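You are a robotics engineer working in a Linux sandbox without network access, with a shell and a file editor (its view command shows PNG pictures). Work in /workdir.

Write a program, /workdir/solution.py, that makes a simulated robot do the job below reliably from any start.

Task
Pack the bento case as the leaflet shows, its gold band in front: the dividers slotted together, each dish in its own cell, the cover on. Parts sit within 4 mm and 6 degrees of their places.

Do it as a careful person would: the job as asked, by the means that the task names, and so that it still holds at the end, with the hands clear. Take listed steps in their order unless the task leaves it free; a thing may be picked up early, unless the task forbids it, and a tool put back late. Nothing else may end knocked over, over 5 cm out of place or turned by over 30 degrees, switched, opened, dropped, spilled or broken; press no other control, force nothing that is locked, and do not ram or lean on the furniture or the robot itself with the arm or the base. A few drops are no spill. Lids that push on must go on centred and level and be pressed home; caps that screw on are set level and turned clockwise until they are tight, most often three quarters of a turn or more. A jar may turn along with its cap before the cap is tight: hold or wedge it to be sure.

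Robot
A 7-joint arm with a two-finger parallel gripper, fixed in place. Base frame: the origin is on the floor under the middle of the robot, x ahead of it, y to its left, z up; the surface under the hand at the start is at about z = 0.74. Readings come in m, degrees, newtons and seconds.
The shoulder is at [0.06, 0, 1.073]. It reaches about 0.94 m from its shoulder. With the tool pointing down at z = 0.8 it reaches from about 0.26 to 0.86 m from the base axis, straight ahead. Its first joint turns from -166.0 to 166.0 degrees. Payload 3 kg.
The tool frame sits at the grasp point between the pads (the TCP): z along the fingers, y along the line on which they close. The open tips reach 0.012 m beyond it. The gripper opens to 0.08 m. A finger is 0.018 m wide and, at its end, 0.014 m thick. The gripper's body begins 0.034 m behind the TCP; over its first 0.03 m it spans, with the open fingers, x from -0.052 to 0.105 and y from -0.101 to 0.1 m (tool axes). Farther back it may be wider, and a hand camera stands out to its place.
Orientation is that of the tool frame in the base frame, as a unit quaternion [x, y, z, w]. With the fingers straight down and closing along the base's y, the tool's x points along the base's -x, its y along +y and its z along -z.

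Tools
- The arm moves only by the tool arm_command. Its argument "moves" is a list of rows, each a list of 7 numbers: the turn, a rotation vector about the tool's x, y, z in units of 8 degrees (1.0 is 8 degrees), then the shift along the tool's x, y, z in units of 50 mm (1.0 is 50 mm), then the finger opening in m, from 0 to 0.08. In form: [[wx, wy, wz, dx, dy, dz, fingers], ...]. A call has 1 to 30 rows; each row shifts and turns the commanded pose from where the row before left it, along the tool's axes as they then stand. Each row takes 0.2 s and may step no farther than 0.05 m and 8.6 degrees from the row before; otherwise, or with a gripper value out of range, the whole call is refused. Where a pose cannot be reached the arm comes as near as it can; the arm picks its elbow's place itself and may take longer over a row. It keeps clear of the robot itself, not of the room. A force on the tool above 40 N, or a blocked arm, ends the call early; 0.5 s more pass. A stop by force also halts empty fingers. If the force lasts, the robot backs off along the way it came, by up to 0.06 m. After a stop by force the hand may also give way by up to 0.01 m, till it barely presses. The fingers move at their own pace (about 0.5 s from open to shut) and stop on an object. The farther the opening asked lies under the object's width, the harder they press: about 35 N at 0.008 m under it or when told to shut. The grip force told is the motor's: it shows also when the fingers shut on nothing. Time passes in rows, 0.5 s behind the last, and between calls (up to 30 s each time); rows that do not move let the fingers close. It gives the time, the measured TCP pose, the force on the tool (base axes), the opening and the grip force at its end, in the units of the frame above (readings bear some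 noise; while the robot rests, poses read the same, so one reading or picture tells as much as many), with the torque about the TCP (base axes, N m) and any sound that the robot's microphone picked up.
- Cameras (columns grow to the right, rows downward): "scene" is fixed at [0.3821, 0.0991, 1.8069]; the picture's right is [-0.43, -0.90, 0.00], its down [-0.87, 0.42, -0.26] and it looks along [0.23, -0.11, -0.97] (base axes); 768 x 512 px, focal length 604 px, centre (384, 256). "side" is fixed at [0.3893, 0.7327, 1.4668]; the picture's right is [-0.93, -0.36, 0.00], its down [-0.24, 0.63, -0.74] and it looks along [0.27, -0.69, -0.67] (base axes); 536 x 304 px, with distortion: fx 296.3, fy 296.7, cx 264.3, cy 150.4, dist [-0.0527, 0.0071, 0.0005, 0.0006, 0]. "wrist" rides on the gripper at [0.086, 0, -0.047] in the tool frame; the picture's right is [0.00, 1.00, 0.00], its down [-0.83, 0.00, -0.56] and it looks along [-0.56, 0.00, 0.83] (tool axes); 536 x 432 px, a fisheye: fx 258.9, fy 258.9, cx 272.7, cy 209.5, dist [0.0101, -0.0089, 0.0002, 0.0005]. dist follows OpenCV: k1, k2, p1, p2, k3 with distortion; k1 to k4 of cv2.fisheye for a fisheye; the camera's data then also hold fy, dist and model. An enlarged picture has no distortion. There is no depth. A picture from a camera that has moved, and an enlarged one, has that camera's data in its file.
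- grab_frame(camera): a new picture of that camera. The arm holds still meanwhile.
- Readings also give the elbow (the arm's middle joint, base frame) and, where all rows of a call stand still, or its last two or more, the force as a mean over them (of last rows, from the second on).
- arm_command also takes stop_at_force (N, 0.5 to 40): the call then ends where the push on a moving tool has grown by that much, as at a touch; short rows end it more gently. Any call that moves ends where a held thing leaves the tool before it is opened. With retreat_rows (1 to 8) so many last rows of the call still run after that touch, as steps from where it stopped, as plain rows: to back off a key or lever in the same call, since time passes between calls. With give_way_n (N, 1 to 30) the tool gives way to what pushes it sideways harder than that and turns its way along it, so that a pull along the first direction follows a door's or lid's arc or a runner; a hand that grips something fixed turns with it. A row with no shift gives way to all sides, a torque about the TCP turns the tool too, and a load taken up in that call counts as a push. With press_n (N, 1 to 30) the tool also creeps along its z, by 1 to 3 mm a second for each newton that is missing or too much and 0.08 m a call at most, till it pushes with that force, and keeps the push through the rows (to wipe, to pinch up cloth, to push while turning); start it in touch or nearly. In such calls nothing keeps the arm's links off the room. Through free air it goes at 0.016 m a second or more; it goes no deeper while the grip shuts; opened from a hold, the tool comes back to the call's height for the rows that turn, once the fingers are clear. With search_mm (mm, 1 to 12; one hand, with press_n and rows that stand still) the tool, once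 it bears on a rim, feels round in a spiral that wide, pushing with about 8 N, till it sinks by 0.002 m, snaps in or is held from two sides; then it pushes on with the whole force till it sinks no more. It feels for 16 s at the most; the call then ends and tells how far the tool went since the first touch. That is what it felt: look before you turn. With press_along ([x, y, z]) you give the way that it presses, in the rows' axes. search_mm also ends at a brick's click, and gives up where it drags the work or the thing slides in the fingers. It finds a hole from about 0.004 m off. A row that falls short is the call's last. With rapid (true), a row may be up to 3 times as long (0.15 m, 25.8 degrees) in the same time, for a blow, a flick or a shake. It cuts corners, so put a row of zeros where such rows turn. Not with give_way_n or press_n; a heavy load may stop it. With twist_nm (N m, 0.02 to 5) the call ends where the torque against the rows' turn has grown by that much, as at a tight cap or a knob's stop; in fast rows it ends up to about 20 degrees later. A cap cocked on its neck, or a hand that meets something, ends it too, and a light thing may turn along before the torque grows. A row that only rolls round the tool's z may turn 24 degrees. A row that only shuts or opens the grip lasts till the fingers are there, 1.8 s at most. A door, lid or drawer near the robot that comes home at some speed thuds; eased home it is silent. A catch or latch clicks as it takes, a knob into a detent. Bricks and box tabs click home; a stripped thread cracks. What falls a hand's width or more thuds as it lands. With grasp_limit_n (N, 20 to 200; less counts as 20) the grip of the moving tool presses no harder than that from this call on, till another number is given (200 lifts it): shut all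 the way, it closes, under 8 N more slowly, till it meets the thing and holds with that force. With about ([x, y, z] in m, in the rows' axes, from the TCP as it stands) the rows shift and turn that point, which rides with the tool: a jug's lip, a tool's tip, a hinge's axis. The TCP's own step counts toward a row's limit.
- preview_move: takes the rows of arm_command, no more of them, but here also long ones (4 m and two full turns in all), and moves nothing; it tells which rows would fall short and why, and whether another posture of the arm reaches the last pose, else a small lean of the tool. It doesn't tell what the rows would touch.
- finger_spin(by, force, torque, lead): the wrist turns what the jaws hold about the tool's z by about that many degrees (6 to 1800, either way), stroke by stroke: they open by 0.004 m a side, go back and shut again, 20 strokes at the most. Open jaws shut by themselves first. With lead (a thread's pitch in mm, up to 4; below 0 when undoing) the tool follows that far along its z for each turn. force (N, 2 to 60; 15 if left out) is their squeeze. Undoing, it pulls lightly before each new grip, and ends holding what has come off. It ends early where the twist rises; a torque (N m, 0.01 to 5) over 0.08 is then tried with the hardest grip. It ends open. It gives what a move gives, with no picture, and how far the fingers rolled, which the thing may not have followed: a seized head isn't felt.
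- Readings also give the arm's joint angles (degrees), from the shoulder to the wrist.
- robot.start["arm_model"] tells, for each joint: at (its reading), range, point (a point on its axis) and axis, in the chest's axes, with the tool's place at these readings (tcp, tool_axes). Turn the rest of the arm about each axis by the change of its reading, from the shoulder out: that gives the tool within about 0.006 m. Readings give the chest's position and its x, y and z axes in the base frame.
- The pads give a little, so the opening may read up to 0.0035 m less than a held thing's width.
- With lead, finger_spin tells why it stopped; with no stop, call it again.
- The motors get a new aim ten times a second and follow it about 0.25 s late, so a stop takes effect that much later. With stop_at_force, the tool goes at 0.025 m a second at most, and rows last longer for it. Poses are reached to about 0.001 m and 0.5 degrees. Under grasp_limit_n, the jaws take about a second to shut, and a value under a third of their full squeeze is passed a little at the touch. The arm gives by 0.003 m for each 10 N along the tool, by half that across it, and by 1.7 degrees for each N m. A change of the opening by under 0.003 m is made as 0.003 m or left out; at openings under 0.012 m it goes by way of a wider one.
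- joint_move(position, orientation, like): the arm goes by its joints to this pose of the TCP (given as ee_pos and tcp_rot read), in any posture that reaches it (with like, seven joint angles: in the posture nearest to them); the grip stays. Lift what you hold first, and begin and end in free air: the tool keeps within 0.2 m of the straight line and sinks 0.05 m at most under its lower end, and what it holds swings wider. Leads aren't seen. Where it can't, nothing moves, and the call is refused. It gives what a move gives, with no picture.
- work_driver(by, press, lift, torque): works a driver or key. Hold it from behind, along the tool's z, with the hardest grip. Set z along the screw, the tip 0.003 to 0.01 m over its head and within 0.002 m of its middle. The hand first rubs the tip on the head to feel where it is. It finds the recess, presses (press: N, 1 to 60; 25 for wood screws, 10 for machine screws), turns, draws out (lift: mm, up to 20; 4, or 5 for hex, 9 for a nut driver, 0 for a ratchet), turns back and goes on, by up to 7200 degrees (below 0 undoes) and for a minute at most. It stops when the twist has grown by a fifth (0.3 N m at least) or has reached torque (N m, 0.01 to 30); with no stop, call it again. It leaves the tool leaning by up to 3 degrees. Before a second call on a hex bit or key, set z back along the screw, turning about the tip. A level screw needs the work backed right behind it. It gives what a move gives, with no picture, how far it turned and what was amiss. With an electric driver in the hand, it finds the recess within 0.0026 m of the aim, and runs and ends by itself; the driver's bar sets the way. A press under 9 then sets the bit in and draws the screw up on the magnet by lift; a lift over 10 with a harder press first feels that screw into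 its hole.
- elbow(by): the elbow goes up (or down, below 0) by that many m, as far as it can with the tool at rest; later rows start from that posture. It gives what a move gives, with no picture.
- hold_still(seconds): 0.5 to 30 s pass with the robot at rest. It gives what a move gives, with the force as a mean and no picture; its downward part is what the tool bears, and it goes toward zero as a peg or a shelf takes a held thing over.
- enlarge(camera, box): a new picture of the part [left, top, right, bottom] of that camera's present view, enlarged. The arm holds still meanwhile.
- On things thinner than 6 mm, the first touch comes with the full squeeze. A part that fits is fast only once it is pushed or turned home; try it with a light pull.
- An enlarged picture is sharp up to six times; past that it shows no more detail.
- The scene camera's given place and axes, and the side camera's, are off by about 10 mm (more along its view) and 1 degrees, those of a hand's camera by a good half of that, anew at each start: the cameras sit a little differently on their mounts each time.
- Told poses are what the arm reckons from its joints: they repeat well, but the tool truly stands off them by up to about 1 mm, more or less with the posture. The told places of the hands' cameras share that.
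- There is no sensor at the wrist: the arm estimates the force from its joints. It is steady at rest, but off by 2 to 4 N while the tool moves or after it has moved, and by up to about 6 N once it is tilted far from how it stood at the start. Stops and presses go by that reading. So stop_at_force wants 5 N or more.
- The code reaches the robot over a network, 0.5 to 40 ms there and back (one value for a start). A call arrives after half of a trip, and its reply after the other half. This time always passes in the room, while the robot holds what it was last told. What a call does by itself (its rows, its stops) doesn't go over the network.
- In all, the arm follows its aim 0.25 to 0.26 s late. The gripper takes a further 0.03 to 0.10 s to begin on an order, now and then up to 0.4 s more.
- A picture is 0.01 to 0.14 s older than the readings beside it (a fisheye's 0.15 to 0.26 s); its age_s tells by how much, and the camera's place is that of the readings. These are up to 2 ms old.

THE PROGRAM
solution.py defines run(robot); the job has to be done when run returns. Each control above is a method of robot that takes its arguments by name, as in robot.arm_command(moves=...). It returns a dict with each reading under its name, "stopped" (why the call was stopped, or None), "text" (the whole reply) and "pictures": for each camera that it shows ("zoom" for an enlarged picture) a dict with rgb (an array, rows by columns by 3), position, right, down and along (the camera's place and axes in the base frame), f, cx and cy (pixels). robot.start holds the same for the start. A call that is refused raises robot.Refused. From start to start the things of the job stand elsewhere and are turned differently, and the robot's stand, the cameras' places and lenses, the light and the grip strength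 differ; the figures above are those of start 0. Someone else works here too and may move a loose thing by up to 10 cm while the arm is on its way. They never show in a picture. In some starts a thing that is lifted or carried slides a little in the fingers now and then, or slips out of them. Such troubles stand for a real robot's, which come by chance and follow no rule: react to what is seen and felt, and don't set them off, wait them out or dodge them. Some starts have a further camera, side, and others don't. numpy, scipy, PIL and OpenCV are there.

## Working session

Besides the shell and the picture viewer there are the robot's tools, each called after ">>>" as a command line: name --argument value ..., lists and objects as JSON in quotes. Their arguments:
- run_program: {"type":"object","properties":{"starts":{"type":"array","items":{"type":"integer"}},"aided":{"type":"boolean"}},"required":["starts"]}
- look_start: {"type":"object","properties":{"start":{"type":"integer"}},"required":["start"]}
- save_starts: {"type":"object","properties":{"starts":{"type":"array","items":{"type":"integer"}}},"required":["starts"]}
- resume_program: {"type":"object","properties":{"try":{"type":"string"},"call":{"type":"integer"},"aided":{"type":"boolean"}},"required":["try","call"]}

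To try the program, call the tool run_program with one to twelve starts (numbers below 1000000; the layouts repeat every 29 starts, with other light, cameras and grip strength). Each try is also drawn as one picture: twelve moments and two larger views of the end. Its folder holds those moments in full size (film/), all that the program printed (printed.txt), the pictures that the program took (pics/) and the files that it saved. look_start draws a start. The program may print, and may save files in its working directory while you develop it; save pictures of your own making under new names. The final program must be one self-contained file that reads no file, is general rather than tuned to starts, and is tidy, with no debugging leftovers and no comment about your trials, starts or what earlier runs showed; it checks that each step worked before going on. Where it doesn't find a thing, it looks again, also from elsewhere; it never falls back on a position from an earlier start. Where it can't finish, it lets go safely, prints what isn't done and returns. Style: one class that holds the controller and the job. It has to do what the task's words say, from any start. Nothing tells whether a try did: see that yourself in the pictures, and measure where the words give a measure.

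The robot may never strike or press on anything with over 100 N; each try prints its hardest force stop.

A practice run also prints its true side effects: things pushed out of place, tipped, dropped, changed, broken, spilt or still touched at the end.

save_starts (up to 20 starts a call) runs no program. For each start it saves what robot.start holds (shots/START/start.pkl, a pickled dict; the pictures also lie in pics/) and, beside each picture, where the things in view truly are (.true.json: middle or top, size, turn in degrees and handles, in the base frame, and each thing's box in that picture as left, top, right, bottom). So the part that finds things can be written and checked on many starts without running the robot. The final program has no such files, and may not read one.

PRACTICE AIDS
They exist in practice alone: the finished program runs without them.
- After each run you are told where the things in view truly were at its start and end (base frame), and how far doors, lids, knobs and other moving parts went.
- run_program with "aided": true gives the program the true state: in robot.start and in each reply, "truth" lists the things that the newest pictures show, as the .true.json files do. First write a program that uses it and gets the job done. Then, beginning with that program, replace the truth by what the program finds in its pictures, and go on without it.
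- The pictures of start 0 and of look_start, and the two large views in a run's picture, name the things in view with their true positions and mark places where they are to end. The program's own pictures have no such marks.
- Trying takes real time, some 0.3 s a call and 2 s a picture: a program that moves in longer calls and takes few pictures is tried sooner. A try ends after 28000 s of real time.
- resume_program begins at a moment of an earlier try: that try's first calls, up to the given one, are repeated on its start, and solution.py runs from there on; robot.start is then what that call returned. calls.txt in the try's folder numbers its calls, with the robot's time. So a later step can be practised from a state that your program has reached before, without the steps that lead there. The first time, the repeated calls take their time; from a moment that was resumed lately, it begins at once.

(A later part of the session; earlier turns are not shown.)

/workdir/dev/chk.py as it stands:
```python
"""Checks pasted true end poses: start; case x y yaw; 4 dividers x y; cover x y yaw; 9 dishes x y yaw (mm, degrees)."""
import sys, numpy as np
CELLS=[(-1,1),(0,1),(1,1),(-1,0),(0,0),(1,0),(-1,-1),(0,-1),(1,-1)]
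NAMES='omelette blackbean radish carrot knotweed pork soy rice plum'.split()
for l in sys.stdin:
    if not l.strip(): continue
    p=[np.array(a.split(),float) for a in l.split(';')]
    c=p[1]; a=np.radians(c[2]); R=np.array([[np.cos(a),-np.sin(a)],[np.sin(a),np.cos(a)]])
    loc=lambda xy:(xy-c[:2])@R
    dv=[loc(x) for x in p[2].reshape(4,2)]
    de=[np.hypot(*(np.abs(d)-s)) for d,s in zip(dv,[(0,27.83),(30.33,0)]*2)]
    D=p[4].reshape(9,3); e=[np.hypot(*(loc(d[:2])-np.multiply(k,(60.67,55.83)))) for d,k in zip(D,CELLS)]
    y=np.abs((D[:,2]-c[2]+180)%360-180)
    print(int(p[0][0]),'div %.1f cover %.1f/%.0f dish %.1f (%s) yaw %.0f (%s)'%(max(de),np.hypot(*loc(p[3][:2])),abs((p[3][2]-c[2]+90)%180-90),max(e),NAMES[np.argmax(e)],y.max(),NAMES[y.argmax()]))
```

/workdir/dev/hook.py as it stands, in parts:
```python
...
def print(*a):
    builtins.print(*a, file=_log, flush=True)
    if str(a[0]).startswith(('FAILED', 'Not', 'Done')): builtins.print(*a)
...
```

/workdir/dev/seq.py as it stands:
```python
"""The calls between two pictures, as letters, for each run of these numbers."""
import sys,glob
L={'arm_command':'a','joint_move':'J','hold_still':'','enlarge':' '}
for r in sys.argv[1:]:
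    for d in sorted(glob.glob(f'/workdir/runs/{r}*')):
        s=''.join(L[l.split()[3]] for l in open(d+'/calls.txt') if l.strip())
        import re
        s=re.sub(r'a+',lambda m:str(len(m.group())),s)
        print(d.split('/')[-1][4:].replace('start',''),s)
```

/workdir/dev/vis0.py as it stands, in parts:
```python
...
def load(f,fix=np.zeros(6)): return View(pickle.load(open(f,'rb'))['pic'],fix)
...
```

```bash
cd /workdir && python dev/chk.py <<EOF
252;642 -120 -95;614 -118 646 -89 670 -123 640 -151;642 -120 84;705 -65 -96 699 -125 -95 692 -187 -94 648 -59 -95 643 -120 -95 637 -180 -97 593 -55 -95 587 -115 -95 581 -176 -95
281;641 -121 -96;613 -118 638 -151 669 -124 644 -90;641 -121 85;703 -66 -96 697 -126 -96 692 -188 -96 647 -60 -95 641 -121 -94 634 -181 -96 591 -56 -97 586 -116 -95 579 -176 -94
310;644 -120 -95;616 -118 642 -151 672 -123 647 -90;645 -120 85;705 -64 -95 700 -125 -95 695 -186 -94 648 -60 -95 645 -121 -95 640 -180 -96 593 -55 -95 588 -116 -95 583 -177 -95
248;625 -22 -94;597 -19 628 9 653 -24 623 -52;625 -21 -94;686 35 -93 682 -26 -94 677 -87 -94 630 40 -95 625 -21 -94 622 -83 -93 574 44 -95 570 -18 -94 566 -79 -94
277;625 -21 -94;597 -19 623 -51 653 -23 628 10;626 -21 -94;686 36 -94 682 -25 -95 678 -86 -92 629 39 -94 625 -22 -93 621 -82 -94 574 44 -94 570 -18 -93 565 -79 -94
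306;625 -23 -95;597 -20 623 -53 654 -25 628 8;624 -23 -95;687 33 -95 681 -28 -96 677 -88 -94 631 38 -94 625 -23 -95 620 -83 -94 574 43 -95 569 -18 -95 565 -79 -95
255;500 473 -43;480 453 522 453 519 494 477 495;498 473 137;494 557 -44 538 516 -42 583 473 -43 456 515 -41 501 474 -42 545 432 -44 416 474 -43 461 433 -43 506 391 -43
284;500 473 -43;480 453 477 494 519 493 522 452;499 472 137;495 555 -45 539 514 -42 583 472 -42 456 515 -43 500 473 -43 544 430 -44 416 474 -44 462 432 -42 506 390 -43
261;637 -21 -95;609 -19 639 10 664 -23 634 -52;636 -21 85;698 35 -95 693 -26 -93 688 -87 -92 643 39 -94 636 -21 -94 632 -82 -95 586 43 -95 582 -17 -94 576 -78 -95
290;634 -23 -94;606 -20 632 -53 662 -24 636 8;635 -23 86;695 34 -96 690 -27 -96 685 -88 -95 639 37 -95 633 -24 -95 628 -83 -95 583 42 -95 578 -19 -94 574 -80 -94
243;508 493 -45;488 473 530 472 528 513 487 515;509 494 -46;506 576 -46 548 533 -46 592 489 -44 466 536 -44 508 492 -45 551 450 -46 426 497 -46 469 452 -45 512 410 -46
272;512 494 -46;492 475 491 517 533 514 534 473;511 495 -46;511 577 -46 554 533 -47 596 489 -46 470 539 -46 512 496 -46 555 450 -48 430 500 -47 472 456 -46 514 411 -46
EOF
python dev/seq.py 048; grep -v -E "arm_command$|hold_still$|enlarge$|joint_move$" runs/048_start306/calls.txt; cat runs/048_start306/printed.txt
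```

```text
252 div 1.6 cover 0.0/1 dish 2.2 (omelette) yaw 2 (pork)
281 div 0.9 cover 0.0/1 dish 2.0 (radish) yaw 2 (knotweed)
310 div 1.0 cover 1.0/0 dish 1.4 (plum) yaw 1 (radish)
248 div 1.2 cover 1.0/0 dish 1.7 (carrot) yaw 1 (omelette)
277 div 1.2 cover 1.0/0 dish 1.6 (radish) yaw 2 (radish)
306 div 1.3 cover 1.0/0 dish 1.7 (radish) yaw 1 (blackbean)
255 div 1.5 cover 2.0/0 dish 2.2 (blackbean) yaw 2 (carrot)
284 div 1.1 cover 1.4/0 dish 1.7 (pork) yaw 2 (omelette)
261 div 1.0 cover 1.0/0 dish 1.5 (soy) yaw 3 (radish)
290 div 1.1 cover 1.0/0 dish 1.8 (pork) yaw 2 (omelette)
243 div 0.7 cover 1.4/1 dish 1.7 (radish) yaw 1 (omelette)
272 div 1.2 cover 1.4/0 dish 2.0 (knotweed) yaw 2 (pork)
243   J  1 1 1 1 1 1 2 5 1 6J1  1 2 5 1 6J1  1 2 7J2 5 1 6J1  1 2 7J2 5 1 7J1  1 1 5 6J 1 5 6J 1 5 6J 1 5 6J 1 7J1 1 5 6J 1 5 6J 1 5 6J 1 5 6J 1 5 6J 1 1 1 1 6 6J1 
248   J  1 1 1 1 1 7J1 7J1 7J1 J7J1 J7J1 7J1 1 2 5 1 6J1  1 2 5 1 6J1  1 2 5 1 6J1  1 2 5 1 6J1  1 1 5 6J 1 5 6J 1 5 6J 1 5 6J 1 5 6J 1 5 6J 1 5 6J 1 6J 1 5 6J 1 5 6J 1 1 1 1 6 6J1 
252   J  1 1 1 1 1 1 2 5 1 7J1  1 2 5 1 6J1  1 2 5 1 6J1  1 2 5 1 6J1  1 1 5 6J 1 5 6J 1 5 6J 1 5 6J 1 5 6J 1 5 6J 1 5 6J 1 5 6J 1 5 6J 1 1 J1 1 6 6J1 
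255   J  1 1 1 1 1 1 2 5 1 6J1  1 2 7J2 5 1 6J1  1 2 7J2 5 1 6J1  1 2 7J2 5 1 6J1  1 1 5 6J 1 5 6J 1 5 6J 1 5 6J 1 5 6J 1 5 6J 1 5 6J 1 5 6J 1 5 7J 1 1 1 1 6 6J1 
261   J  1 1 1 1 1 1 2 5 1 6J1  1 2 5 1 6J1  1 2 5 1 6J1  1 2 5 1 6J1  1 1 5 6J 1 7J1 5 6J 1 5 6J 1 5 6J 1 5 6J 1 5 6J 1 5 6J 1 5 6J 1 5 6J 1 1 1 1 6 6J1 
272   J  1 1 1 1 1 1 2 5 1 6J1  1 2 5 1 6J1  1 2 7J2 5 1 6J1  1 2 7J2 5 1 6J1  1 1 5 6J 1 5 6J 1 5 6J 1 5 6J 1 5 6J 1 7J1 1 5 6J 1 5 6J 1 5 6J 1 5 6J 1 1 1 1 6 6J1 
277   J  1 1 1 1 1 7J1 7J1 7J1 J7J1 J7J1 7J1 1 2 5 1 7J1  1 2 5 1 4J4 6J1  1 2 5 1 6J1  1 2 5 1 6J1  1 1 5 6J 1 5 7J 1 5 6J 1 5 6J 1 5 6J 1 5 6J 1 5 6J 1 5 6J 1 5 6J 1 1 1 1 7J1 1 1 1 6 6J1 
281   J  1 1 1 1 1 1 2 5 1 6J1  1 2 5 1 6J1  1 2 5 1 6J1  1 2 5 1 6J1  1 1 5 6J 1 5 6J 1 5 6J 1 5 6J 1 1 J1 1 1  1 5 7J 1 5 6J 1 5 6J 1 5 6J 1 5 6J 1 1 1 1 6 6J1 
284   J  1 1 1 1 1 1 2 5 1 6J1  1 2 7J2 5 1 7J1  1 2 7J2 5 1 6J1  1 2 7J2 5 1 7J1  1 1 5 6J 1 5 6J 1 5 6J 1 5 7J 1 5 6J 1 5 6J 1 5 6J 1 5 6J 1 5 6J 1 1 1 1 6 7J1 
290   J  1 1 1 1 1 1 2 5 1 6J1  1 2 5 1 6J1  1 2 5 1 6J1  1 2 5 1 6J1  1 1 5 6J 1 5 6J 5 6J 1 5 6J 1 5 6J 1 5 6J 1 5 6J 1 5 6J 1 5 6J 1 5 6J 1 1 1 1 6 6J1 
306   J  1 1 1 1 1 6J1 7J1 7J1 7J1 J7J1 J7J1 7J1 1 2 5 1 7J1  1 2 5 1 6J1  1 2 5 1 6J1  1 2 5 1 6J1  1 1 5 6J 1 5 6J 1 5 7J 1 5 6J 1 5 6J 1 5 6J 1 5 6J 1 5 6J 1 5 6J 1 1 1 1 6 6J1 
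310   J  1 1 1 1 1 1 2 6J2 8J2 5 1 6J1  1 2 5 1 6J1  1 2 5 1 6J1  1 2 5 1 7J1  1 1 5 6J 1 5 6J 1 5 7J 1 5 6J 1 5 6J 1 5 6J 1 5 6J 1 5 6J 1 5 7J 1 1 J1 1 6 6J1 
Done: the bento case is packed.
```

```bash
cd /workdir && for n in 306 248; do sed -n 18,48p runs/048_start$n/calls.txt | awk '{printf "%s:%s:%s ", $1,$2,substr($4,1,4)}'; echo; echo; done; python - <<'E'
import cv2,numpy as np,glob,json
def row(d,idx):
    f=sorted(glob.glob(d+'/pics/*_zoom.png'))
    T=[]
    for i in idx:
        print(f[i][-26:],json.load(open(f[i][:-3]+'json'))['position'])
        t=cv2.resize(cv2.imread(f[i]),(380,380)); cv2.putText(t,d[-6:]+' '+f[i][-12:-9],(5,20),0,.6,(0,0,255),2); T.append(t)
    return np.hstack(T)
cv2.imwrite('tmp/a.png',row('runs/048_start306',[6,7,8,9,10]))
E
sed -n 1,25p <(grep -n "def slide_case" -A 18 solution.py)
```

```text
18:23.8:enla 19:26.2:arm_ 20:27.7:hold 21:27.8:enla 22:30.5:arm_ 23:32.2:arm_ 24:33.0:arm_ 25:34.1:arm_ 26:35.3:arm_ 27:36.6:arm_ 28:37.7:join 29:40.9:arm_ 30:42.4:hold 31:42.4:enla 32:46.4:arm_ 33:48.2:arm_ 34:49.3:arm_ 35:51.4:arm_ 36:52.6:arm_ 37:53.7:arm_ 38:55.0:arm_ 39:56.0:join 40:59.2:arm_ 41:60.7:hold 42:60.7:enla 43:64.7:arm_ 44:66.4:arm_ 45:67.5:arm_ 46:69.7:arm_ 47:70.8:arm_ 48:72.0:arm_ 

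18:21.5:enla 19:23.9:arm_ 20:25.4:hold 21:25.4:enla 22:28.2:arm_ 23:29.9:arm_ 24:31.0:arm_ 25:33.1:arm_ 26:34.2:arm_ 27:35.3:arm_ 28:36.6:arm_ 29:38.1:join 30:41.2:arm_ 31:42.7:hold 32:42.7:enla 33:46.7:arm_ 34:48.4:arm_ 35:49.5:arm_ 36:51.6:arm_ 37:52.7:arm_ 38:53.8:arm_ 39:55.2:arm_ 40:56.1:join 41:59.2:arm_ 42:60.7:hold 43:60.7:enla 44:64.5:arm_ 45:66.2:arm_ 46:67.3:arm_ 47:72.8:arm_ 48:73.9:arm_ 

start306/pics/018_zoom.png [0.599, -0.0155, 0.9911]
start306/pics/021_zoom.png [0.5518, -0.1181, 0.9787]
start306/pics/025_zoom.png [0.6399, -0.0631, 0.9855]
start306/pics/037_zoom.png [0.547, -0.0142, 1.0338]
start306/pics/051_zoom.png [0.4477, -0.0077, 1.034]
908:    def slide_case(self, goal, side):
909-        """Takes the case by its near (side -1) or far (1) wall; turns it, then shifts it on the table."""
910-        start, turn = self.case, wrap(yaw_of(goal) - yaw_of(self.case))
911-        wall = WALL[int(abs(math.cos(yaw_of(self.row()) - yaw_of(start))) > 0.5)]
912-        grip = inv(start) @ self.row() @ hand((0, side * wall, 0.003), 0 if turn > 20 * DEG else math.pi)
913-        self.opening = 0.024
914-        self.travel(shifted(start @ grip, 0.025 * Z))
915-        if self.lower(start @ grip) < 0.004 and self.grasp(CASE_OUTER[0] - CASE_INNER[0], 0.003):
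916-            turning = [start @ pose(yaw=angle) for angle in np.linspace(0, turn, 2 + int(abs(turn) / (4 * DEG)))[1:]]
917-            with suppress(self.Slipped):
918-                self.move(*[case @ grip for case in (*turning, goal)], pace=0.015)
919-            self.case = pose(np.r_[(self.aim @ inv(grip))[:2, 3], start[2, 3]], yaw_of(self.aim @ inv(grip)))
920-        self.release(0.024)
921-        self.opening = 0.08
922-        self.view_case(15 * DEG)
923-
924-    def set_out_case(self):
925-        """Finds the case. If its band is not in front, draws it out of the row, turns it and pushes it back.
926-
```

View /workdir/tmp/a.png

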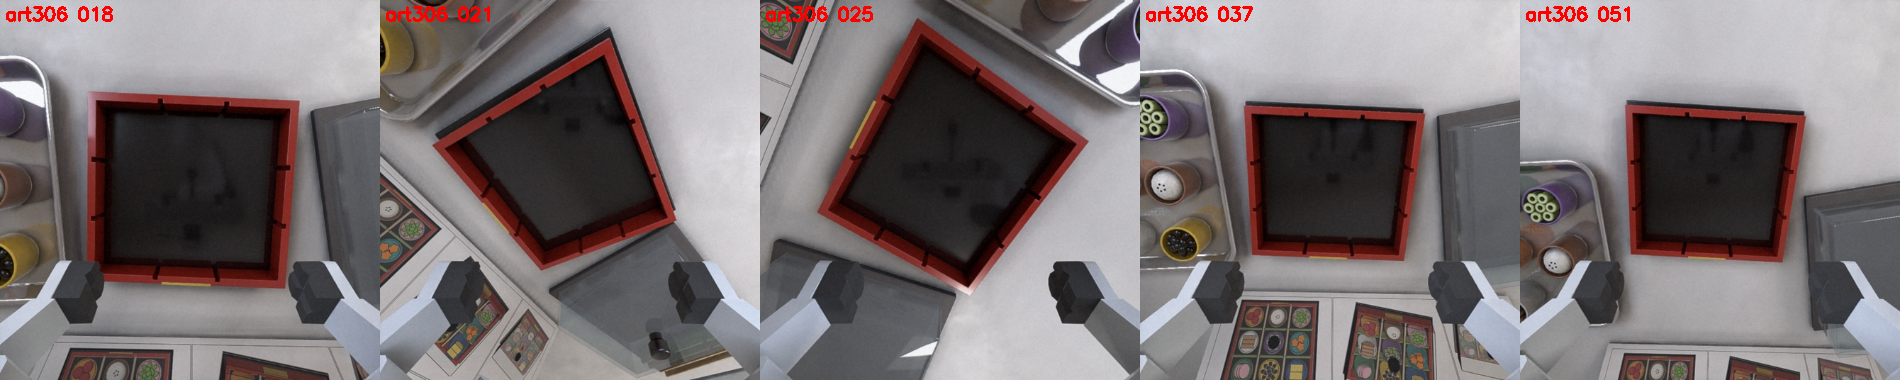

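```bash
cd /workdir && cat > solution.py <<'E'
def run(robot):
    print(robot.start['text'][:900])
    r = robot.grab_frame(camera='wrist')
    print([(t['name'], t['centre'], t['yaw'], t['tilt']) for t in r.get('truth', []) if 'dish' not in t['name'] and 'divider' not in t['name']])
E
```

```text
(no output)
```

>>> resume_program --try "048_start306" --call 23 --aided true

```text
start 306: the program ran to its end; ended at 32 s after 1 calls; force stops 0; side effects: none; picture: runs/049_start306/film.png
truly, at the start (base frame, m): bento case middle [0.622, -0.019, 0.756], turned 86.0 degrees; long green divider middle [0.61, 0.394, 0.761], turned 8.0 degrees; short pale divider middle [0.602, 0.448, 0.761], turned 8.0 degrees; long green divider middle [0.614, 0.368, 0.761], turned 8.0 degrees; short pale divider middle [0.606, 0.421, 0.761], turned 8.0 degrees; clear cover middle [0.633, 0.235, 0.79], turned -82.0 degrees; blue omelette dish middle [0.613, -0.364, 0.764], turned -89.0 degrees; yellow black bean dish middle [0.684, -0.206, 0.764], turned -89.0 degrees; green radish dish middle [0.538, -0.287, 0.764], turned -89.0 degrees; teal carrot dish middle [0.687, -0.362, 0.764], turned -89.0 degrees; purple knotweed dish middle [0.536, -0.209, 0.764], turned -89.0 degrees; white pork dish middle [0.686, -0.284, 0.764], turned -89.0 degrees; pink soy bean dish middle [0.539, -0.365, 0.764], turned -89.0 degrees; brown rice dish middle [0.61, -0.208, 0.764], turned -89.0 degrees; orange plum dish middle [0.612, -0.286, 0.764], turned -89.0 degrees; divider board middle [0.624, 0.299, 0.749], turned -82.0 degrees
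truly, at the end (base frame, m): bento case middle [0.622, -0.019, 0.756], turned 86.0 degrees; long green divider middle [0.61, 0.394, 0.761], turned 8.0 degrees; short pale divider middle [0.602, 0.448, 0.761], turned 8.0 degrees; long green divider middle [0.614, 0.368, 0.761], turned 8.0 degrees; short pale divider middle [0.606, 0.421, 0.761], turned 8.0 degrees; clear cover middle [0.633, 0.235, 0.79], turned -82.0 degrees; blue omelette dish middle [0.613, -0.364, 0.764], turned -89.0 degrees; yellow black bean dish middle [0.684, -0.206, 0.764], turned -89.0 degrees; green radish dish middle [0.538, -0.287, 0.764], turned -89.0 degrees; teal carrot dish middle [0.687, -0.362, 0.764], turned -89.0 degrees; purple knotweed dish middle [0.536, -0.209, 0.764], turned -89.0 degrees; white pork dish middle [0.686, -0.284, 0.764], turned -89.0 degrees; pink soy bean dish middle [0.539, -0.365, 0.764], turned -89.0 degrees; brown rice dish middle [0.61, -0.208, 0.764], turned -89.0 degrees; orange plum dish middle [0.612, -0.286, 0.764], turned -89.0 degrees; square steel tray middle [0.612, -0.286, 0.75], turned -89.0 degrees
clock: 32.2
ee_pos: [0.5372, -0.0122, 0.7743]
tcp_rot: [-0.679, 0.734, 0.0, 0.001]
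contact_force: [1.6, -2.3, 1.9]
moment: [0.29, 0.18, -0.03]
grip_width: 0.0244
finger_force: 0.0
joint angles: [-12.9, 24.5, 9.2, 139.7, -13.0, 16.4, -77.7]
elbow: [0.2628, -0.033, 1.3272]
joints allow a turn about the tool's z of: [250.0, -170.0]
chest position: [-0.0002, -0.0, 1.073]
chest axes: [[1.0, 0.0, 0.0], [0.0, 1.0, 0.0], [0.0, 0.0, 1.0]]
[('bento case', [0.622, -0.019, 0.756], 86.0, 0), ('clear cover', [0.633, 0.235, 0.79], -82.0, 0), ('square steel tray', [0.612, -0.286, 0.75], -89.0, 0)]
```

>>> resume_program --try "048_start306" --call 24 --aided true

```text
start 306: the program ran to its end; ended at 33 s after 1 calls; force stops 1, the hardest at 40 N; side effects: none; picture: runs/050_start306/film.png
truly, at the start (base frame, m): bento case middle [0.622, -0.019, 0.756], turned 86.0 degrees; long green divider middle [0.61, 0.394, 0.761], turned 8.0 degrees; short pale divider middle [0.602, 0.448, 0.761], turned 8.0 degrees; long green divider middle [0.614, 0.368, 0.761], turned 8.0 degrees; short pale divider middle [0.606, 0.421, 0.761], turned 8.0 degrees; clear cover middle [0.633, 0.235, 0.79], turned -82.0 degrees; blue omelette dish middle [0.613, -0.364, 0.764], turned -89.0 degrees; yellow black bean dish middle [0.684, -0.206, 0.764], turned -89.0 degrees; green radish dish middle [0.538, -0.287, 0.764], turned -89.0 degrees; teal carrot dish middle [0.687, -0.362, 0.764], turned -89.0 degrees; purple knotweed dish middle [0.536, -0.209, 0.764], turned -89.0 degrees; white pork dish middle [0.686, -0.284, 0.764], turned -89.0 degrees; pink soy bean dish middle [0.539, -0.365, 0.764], turned -89.0 degrees; brown rice dish middle [0.61, -0.208, 0.764], turned -89.0 degrees; orange plum dish middle [0.612, -0.286, 0.764],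 turned -89.0 degrees; divider board middle [0.624, 0.299, 0.749], turned -82.0 degrees
truly, at the end (base frame, m): bento case middle [0.623, -0.019, 0.756], turned 86.0 degrees; long green divider middle [0.61, 0.394, 0.761], turned 8.0 degrees; short pale divider middle [0.602, 0.448, 0.761], turned 8.0 degrees; long green divider middle [0.614, 0.368, 0.761], turned 8.0 degrees; short pale divider middle [0.606, 0.421, 0.761], turned 8.0 degrees; clear cover middle [0.633, 0.235, 0.79], turned -82.0 degrees; blue omelette dish middle [0.613, -0.364, 0.764], turned -89.0 degrees; yellow black bean dish middle [0.684, -0.206, 0.764], turned -89.0 degrees; green radish dish middle [0.538, -0.287, 0.764], turned -89.0 degrees; teal carrot dish middle [0.687, -0.362, 0.764], turned -89.0 degrees; purple knotweed dish middle [0.536, -0.209, 0.764], turned -89.0 degrees; white pork dish middle [0.686, -0.284, 0.764], turned -89.0 degrees; pink soy bean dish middle [0.539, -0.365, 0.764], turned -89.0 degrees; brown rice dish middle [0.61, -0.208, 0.764], turned -89.0 degrees; orange plum dish middle [0.612, -0.286, 0.764], turned -89.0 degrees; square steel tray middle [0.612, -0.286, 0.75], turned -89.0 degrees
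clock: 33.0
ee_pos: [0.5368, -0.0126, 0.7744]
tcp_rot: [-0.681, 0.733, 0.0, 0.001]
contact_force: [0.5, -1.1, 2.1]
mean force: [0.15, -1.68, 3.7]
moment: [0.15, 0.1, -0.07]
grip_width: 0.0172
finger_force: 4.1
joint angles: [-13.0, 24.5, 9.2, 139.8, -13.1, 16.4, -77.9]
elbow: [0.2629, -0.033, 1.3269]
joints allow a turn about the tool's z of: [250.0, -170.0]
chest position: [-0.0002, -0.0, 1.073]
chest axes: [[1.0, 0.0, 0.0], [0.0, 1.0, 0.0], [0.0, 0.0, 1.0]]
stops so far: 1, the hardest at 40 N
stopped in row 1: the force on the tool passed its limit at 40 N (the readings are from after the stop); the commanded pose is now the measured one
[('bento case', [0.623, -0.019, 0.756], 86.0, 0), ('clear cover', [0.633, 0.235, 0.79], -82.0, 0), ('square steel tray', [0.612, -0.286, 0.75], -89.0, 0)]
```

```bash
cd /workdir && cp tmp/clean_045.py solution.py && md5sum solution.py
```

```text
3e56a67e2dbcc8e860540d9c3aa7e26e  solution.py
```

```bash
cd /workdir && cmp solution.py runs/048_start272/solution.py && cmp solution.py runs/045_start212/solution.py && echo "same file as in the 48 tries"; tail -22 solution.py; grep -c "^class " solution.py; grep -n -E "truth|open\(|pickle|json|time\.sleep" solution.py
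```

```text
same file as in the 48 tries
        """Sets down what the hand holds and draws the hand clear."""
        if self.holding:
            with suppress(self.Slipped):
                self.lower(at_height(self.aim, self.table + TIP))
        self.release(min(0.08, self.reading['grip_width'] + 0.01))
        self.move(at_least(self.aim, self.table + CARRY))

    def pack(self):
        steps = {'the case with its band in front': self.set_out_case, 'the dividers': self.fit_dividers,
                 'the dishes': self.pack_dishes, 'the cover': self.put_cover_on}
        for done, step in enumerate(steps.values()):
            try:
                step()
            except (RuntimeError, self.robot.Refused) as trouble:
                self.let_go()
                print(f'Not done: {", ".join(list(steps)[done:])} ({trouble}).')
                return
        print('Done: the bento case is packed.')


def run(robot):
    BentoPacker(robot).pack()
1
```

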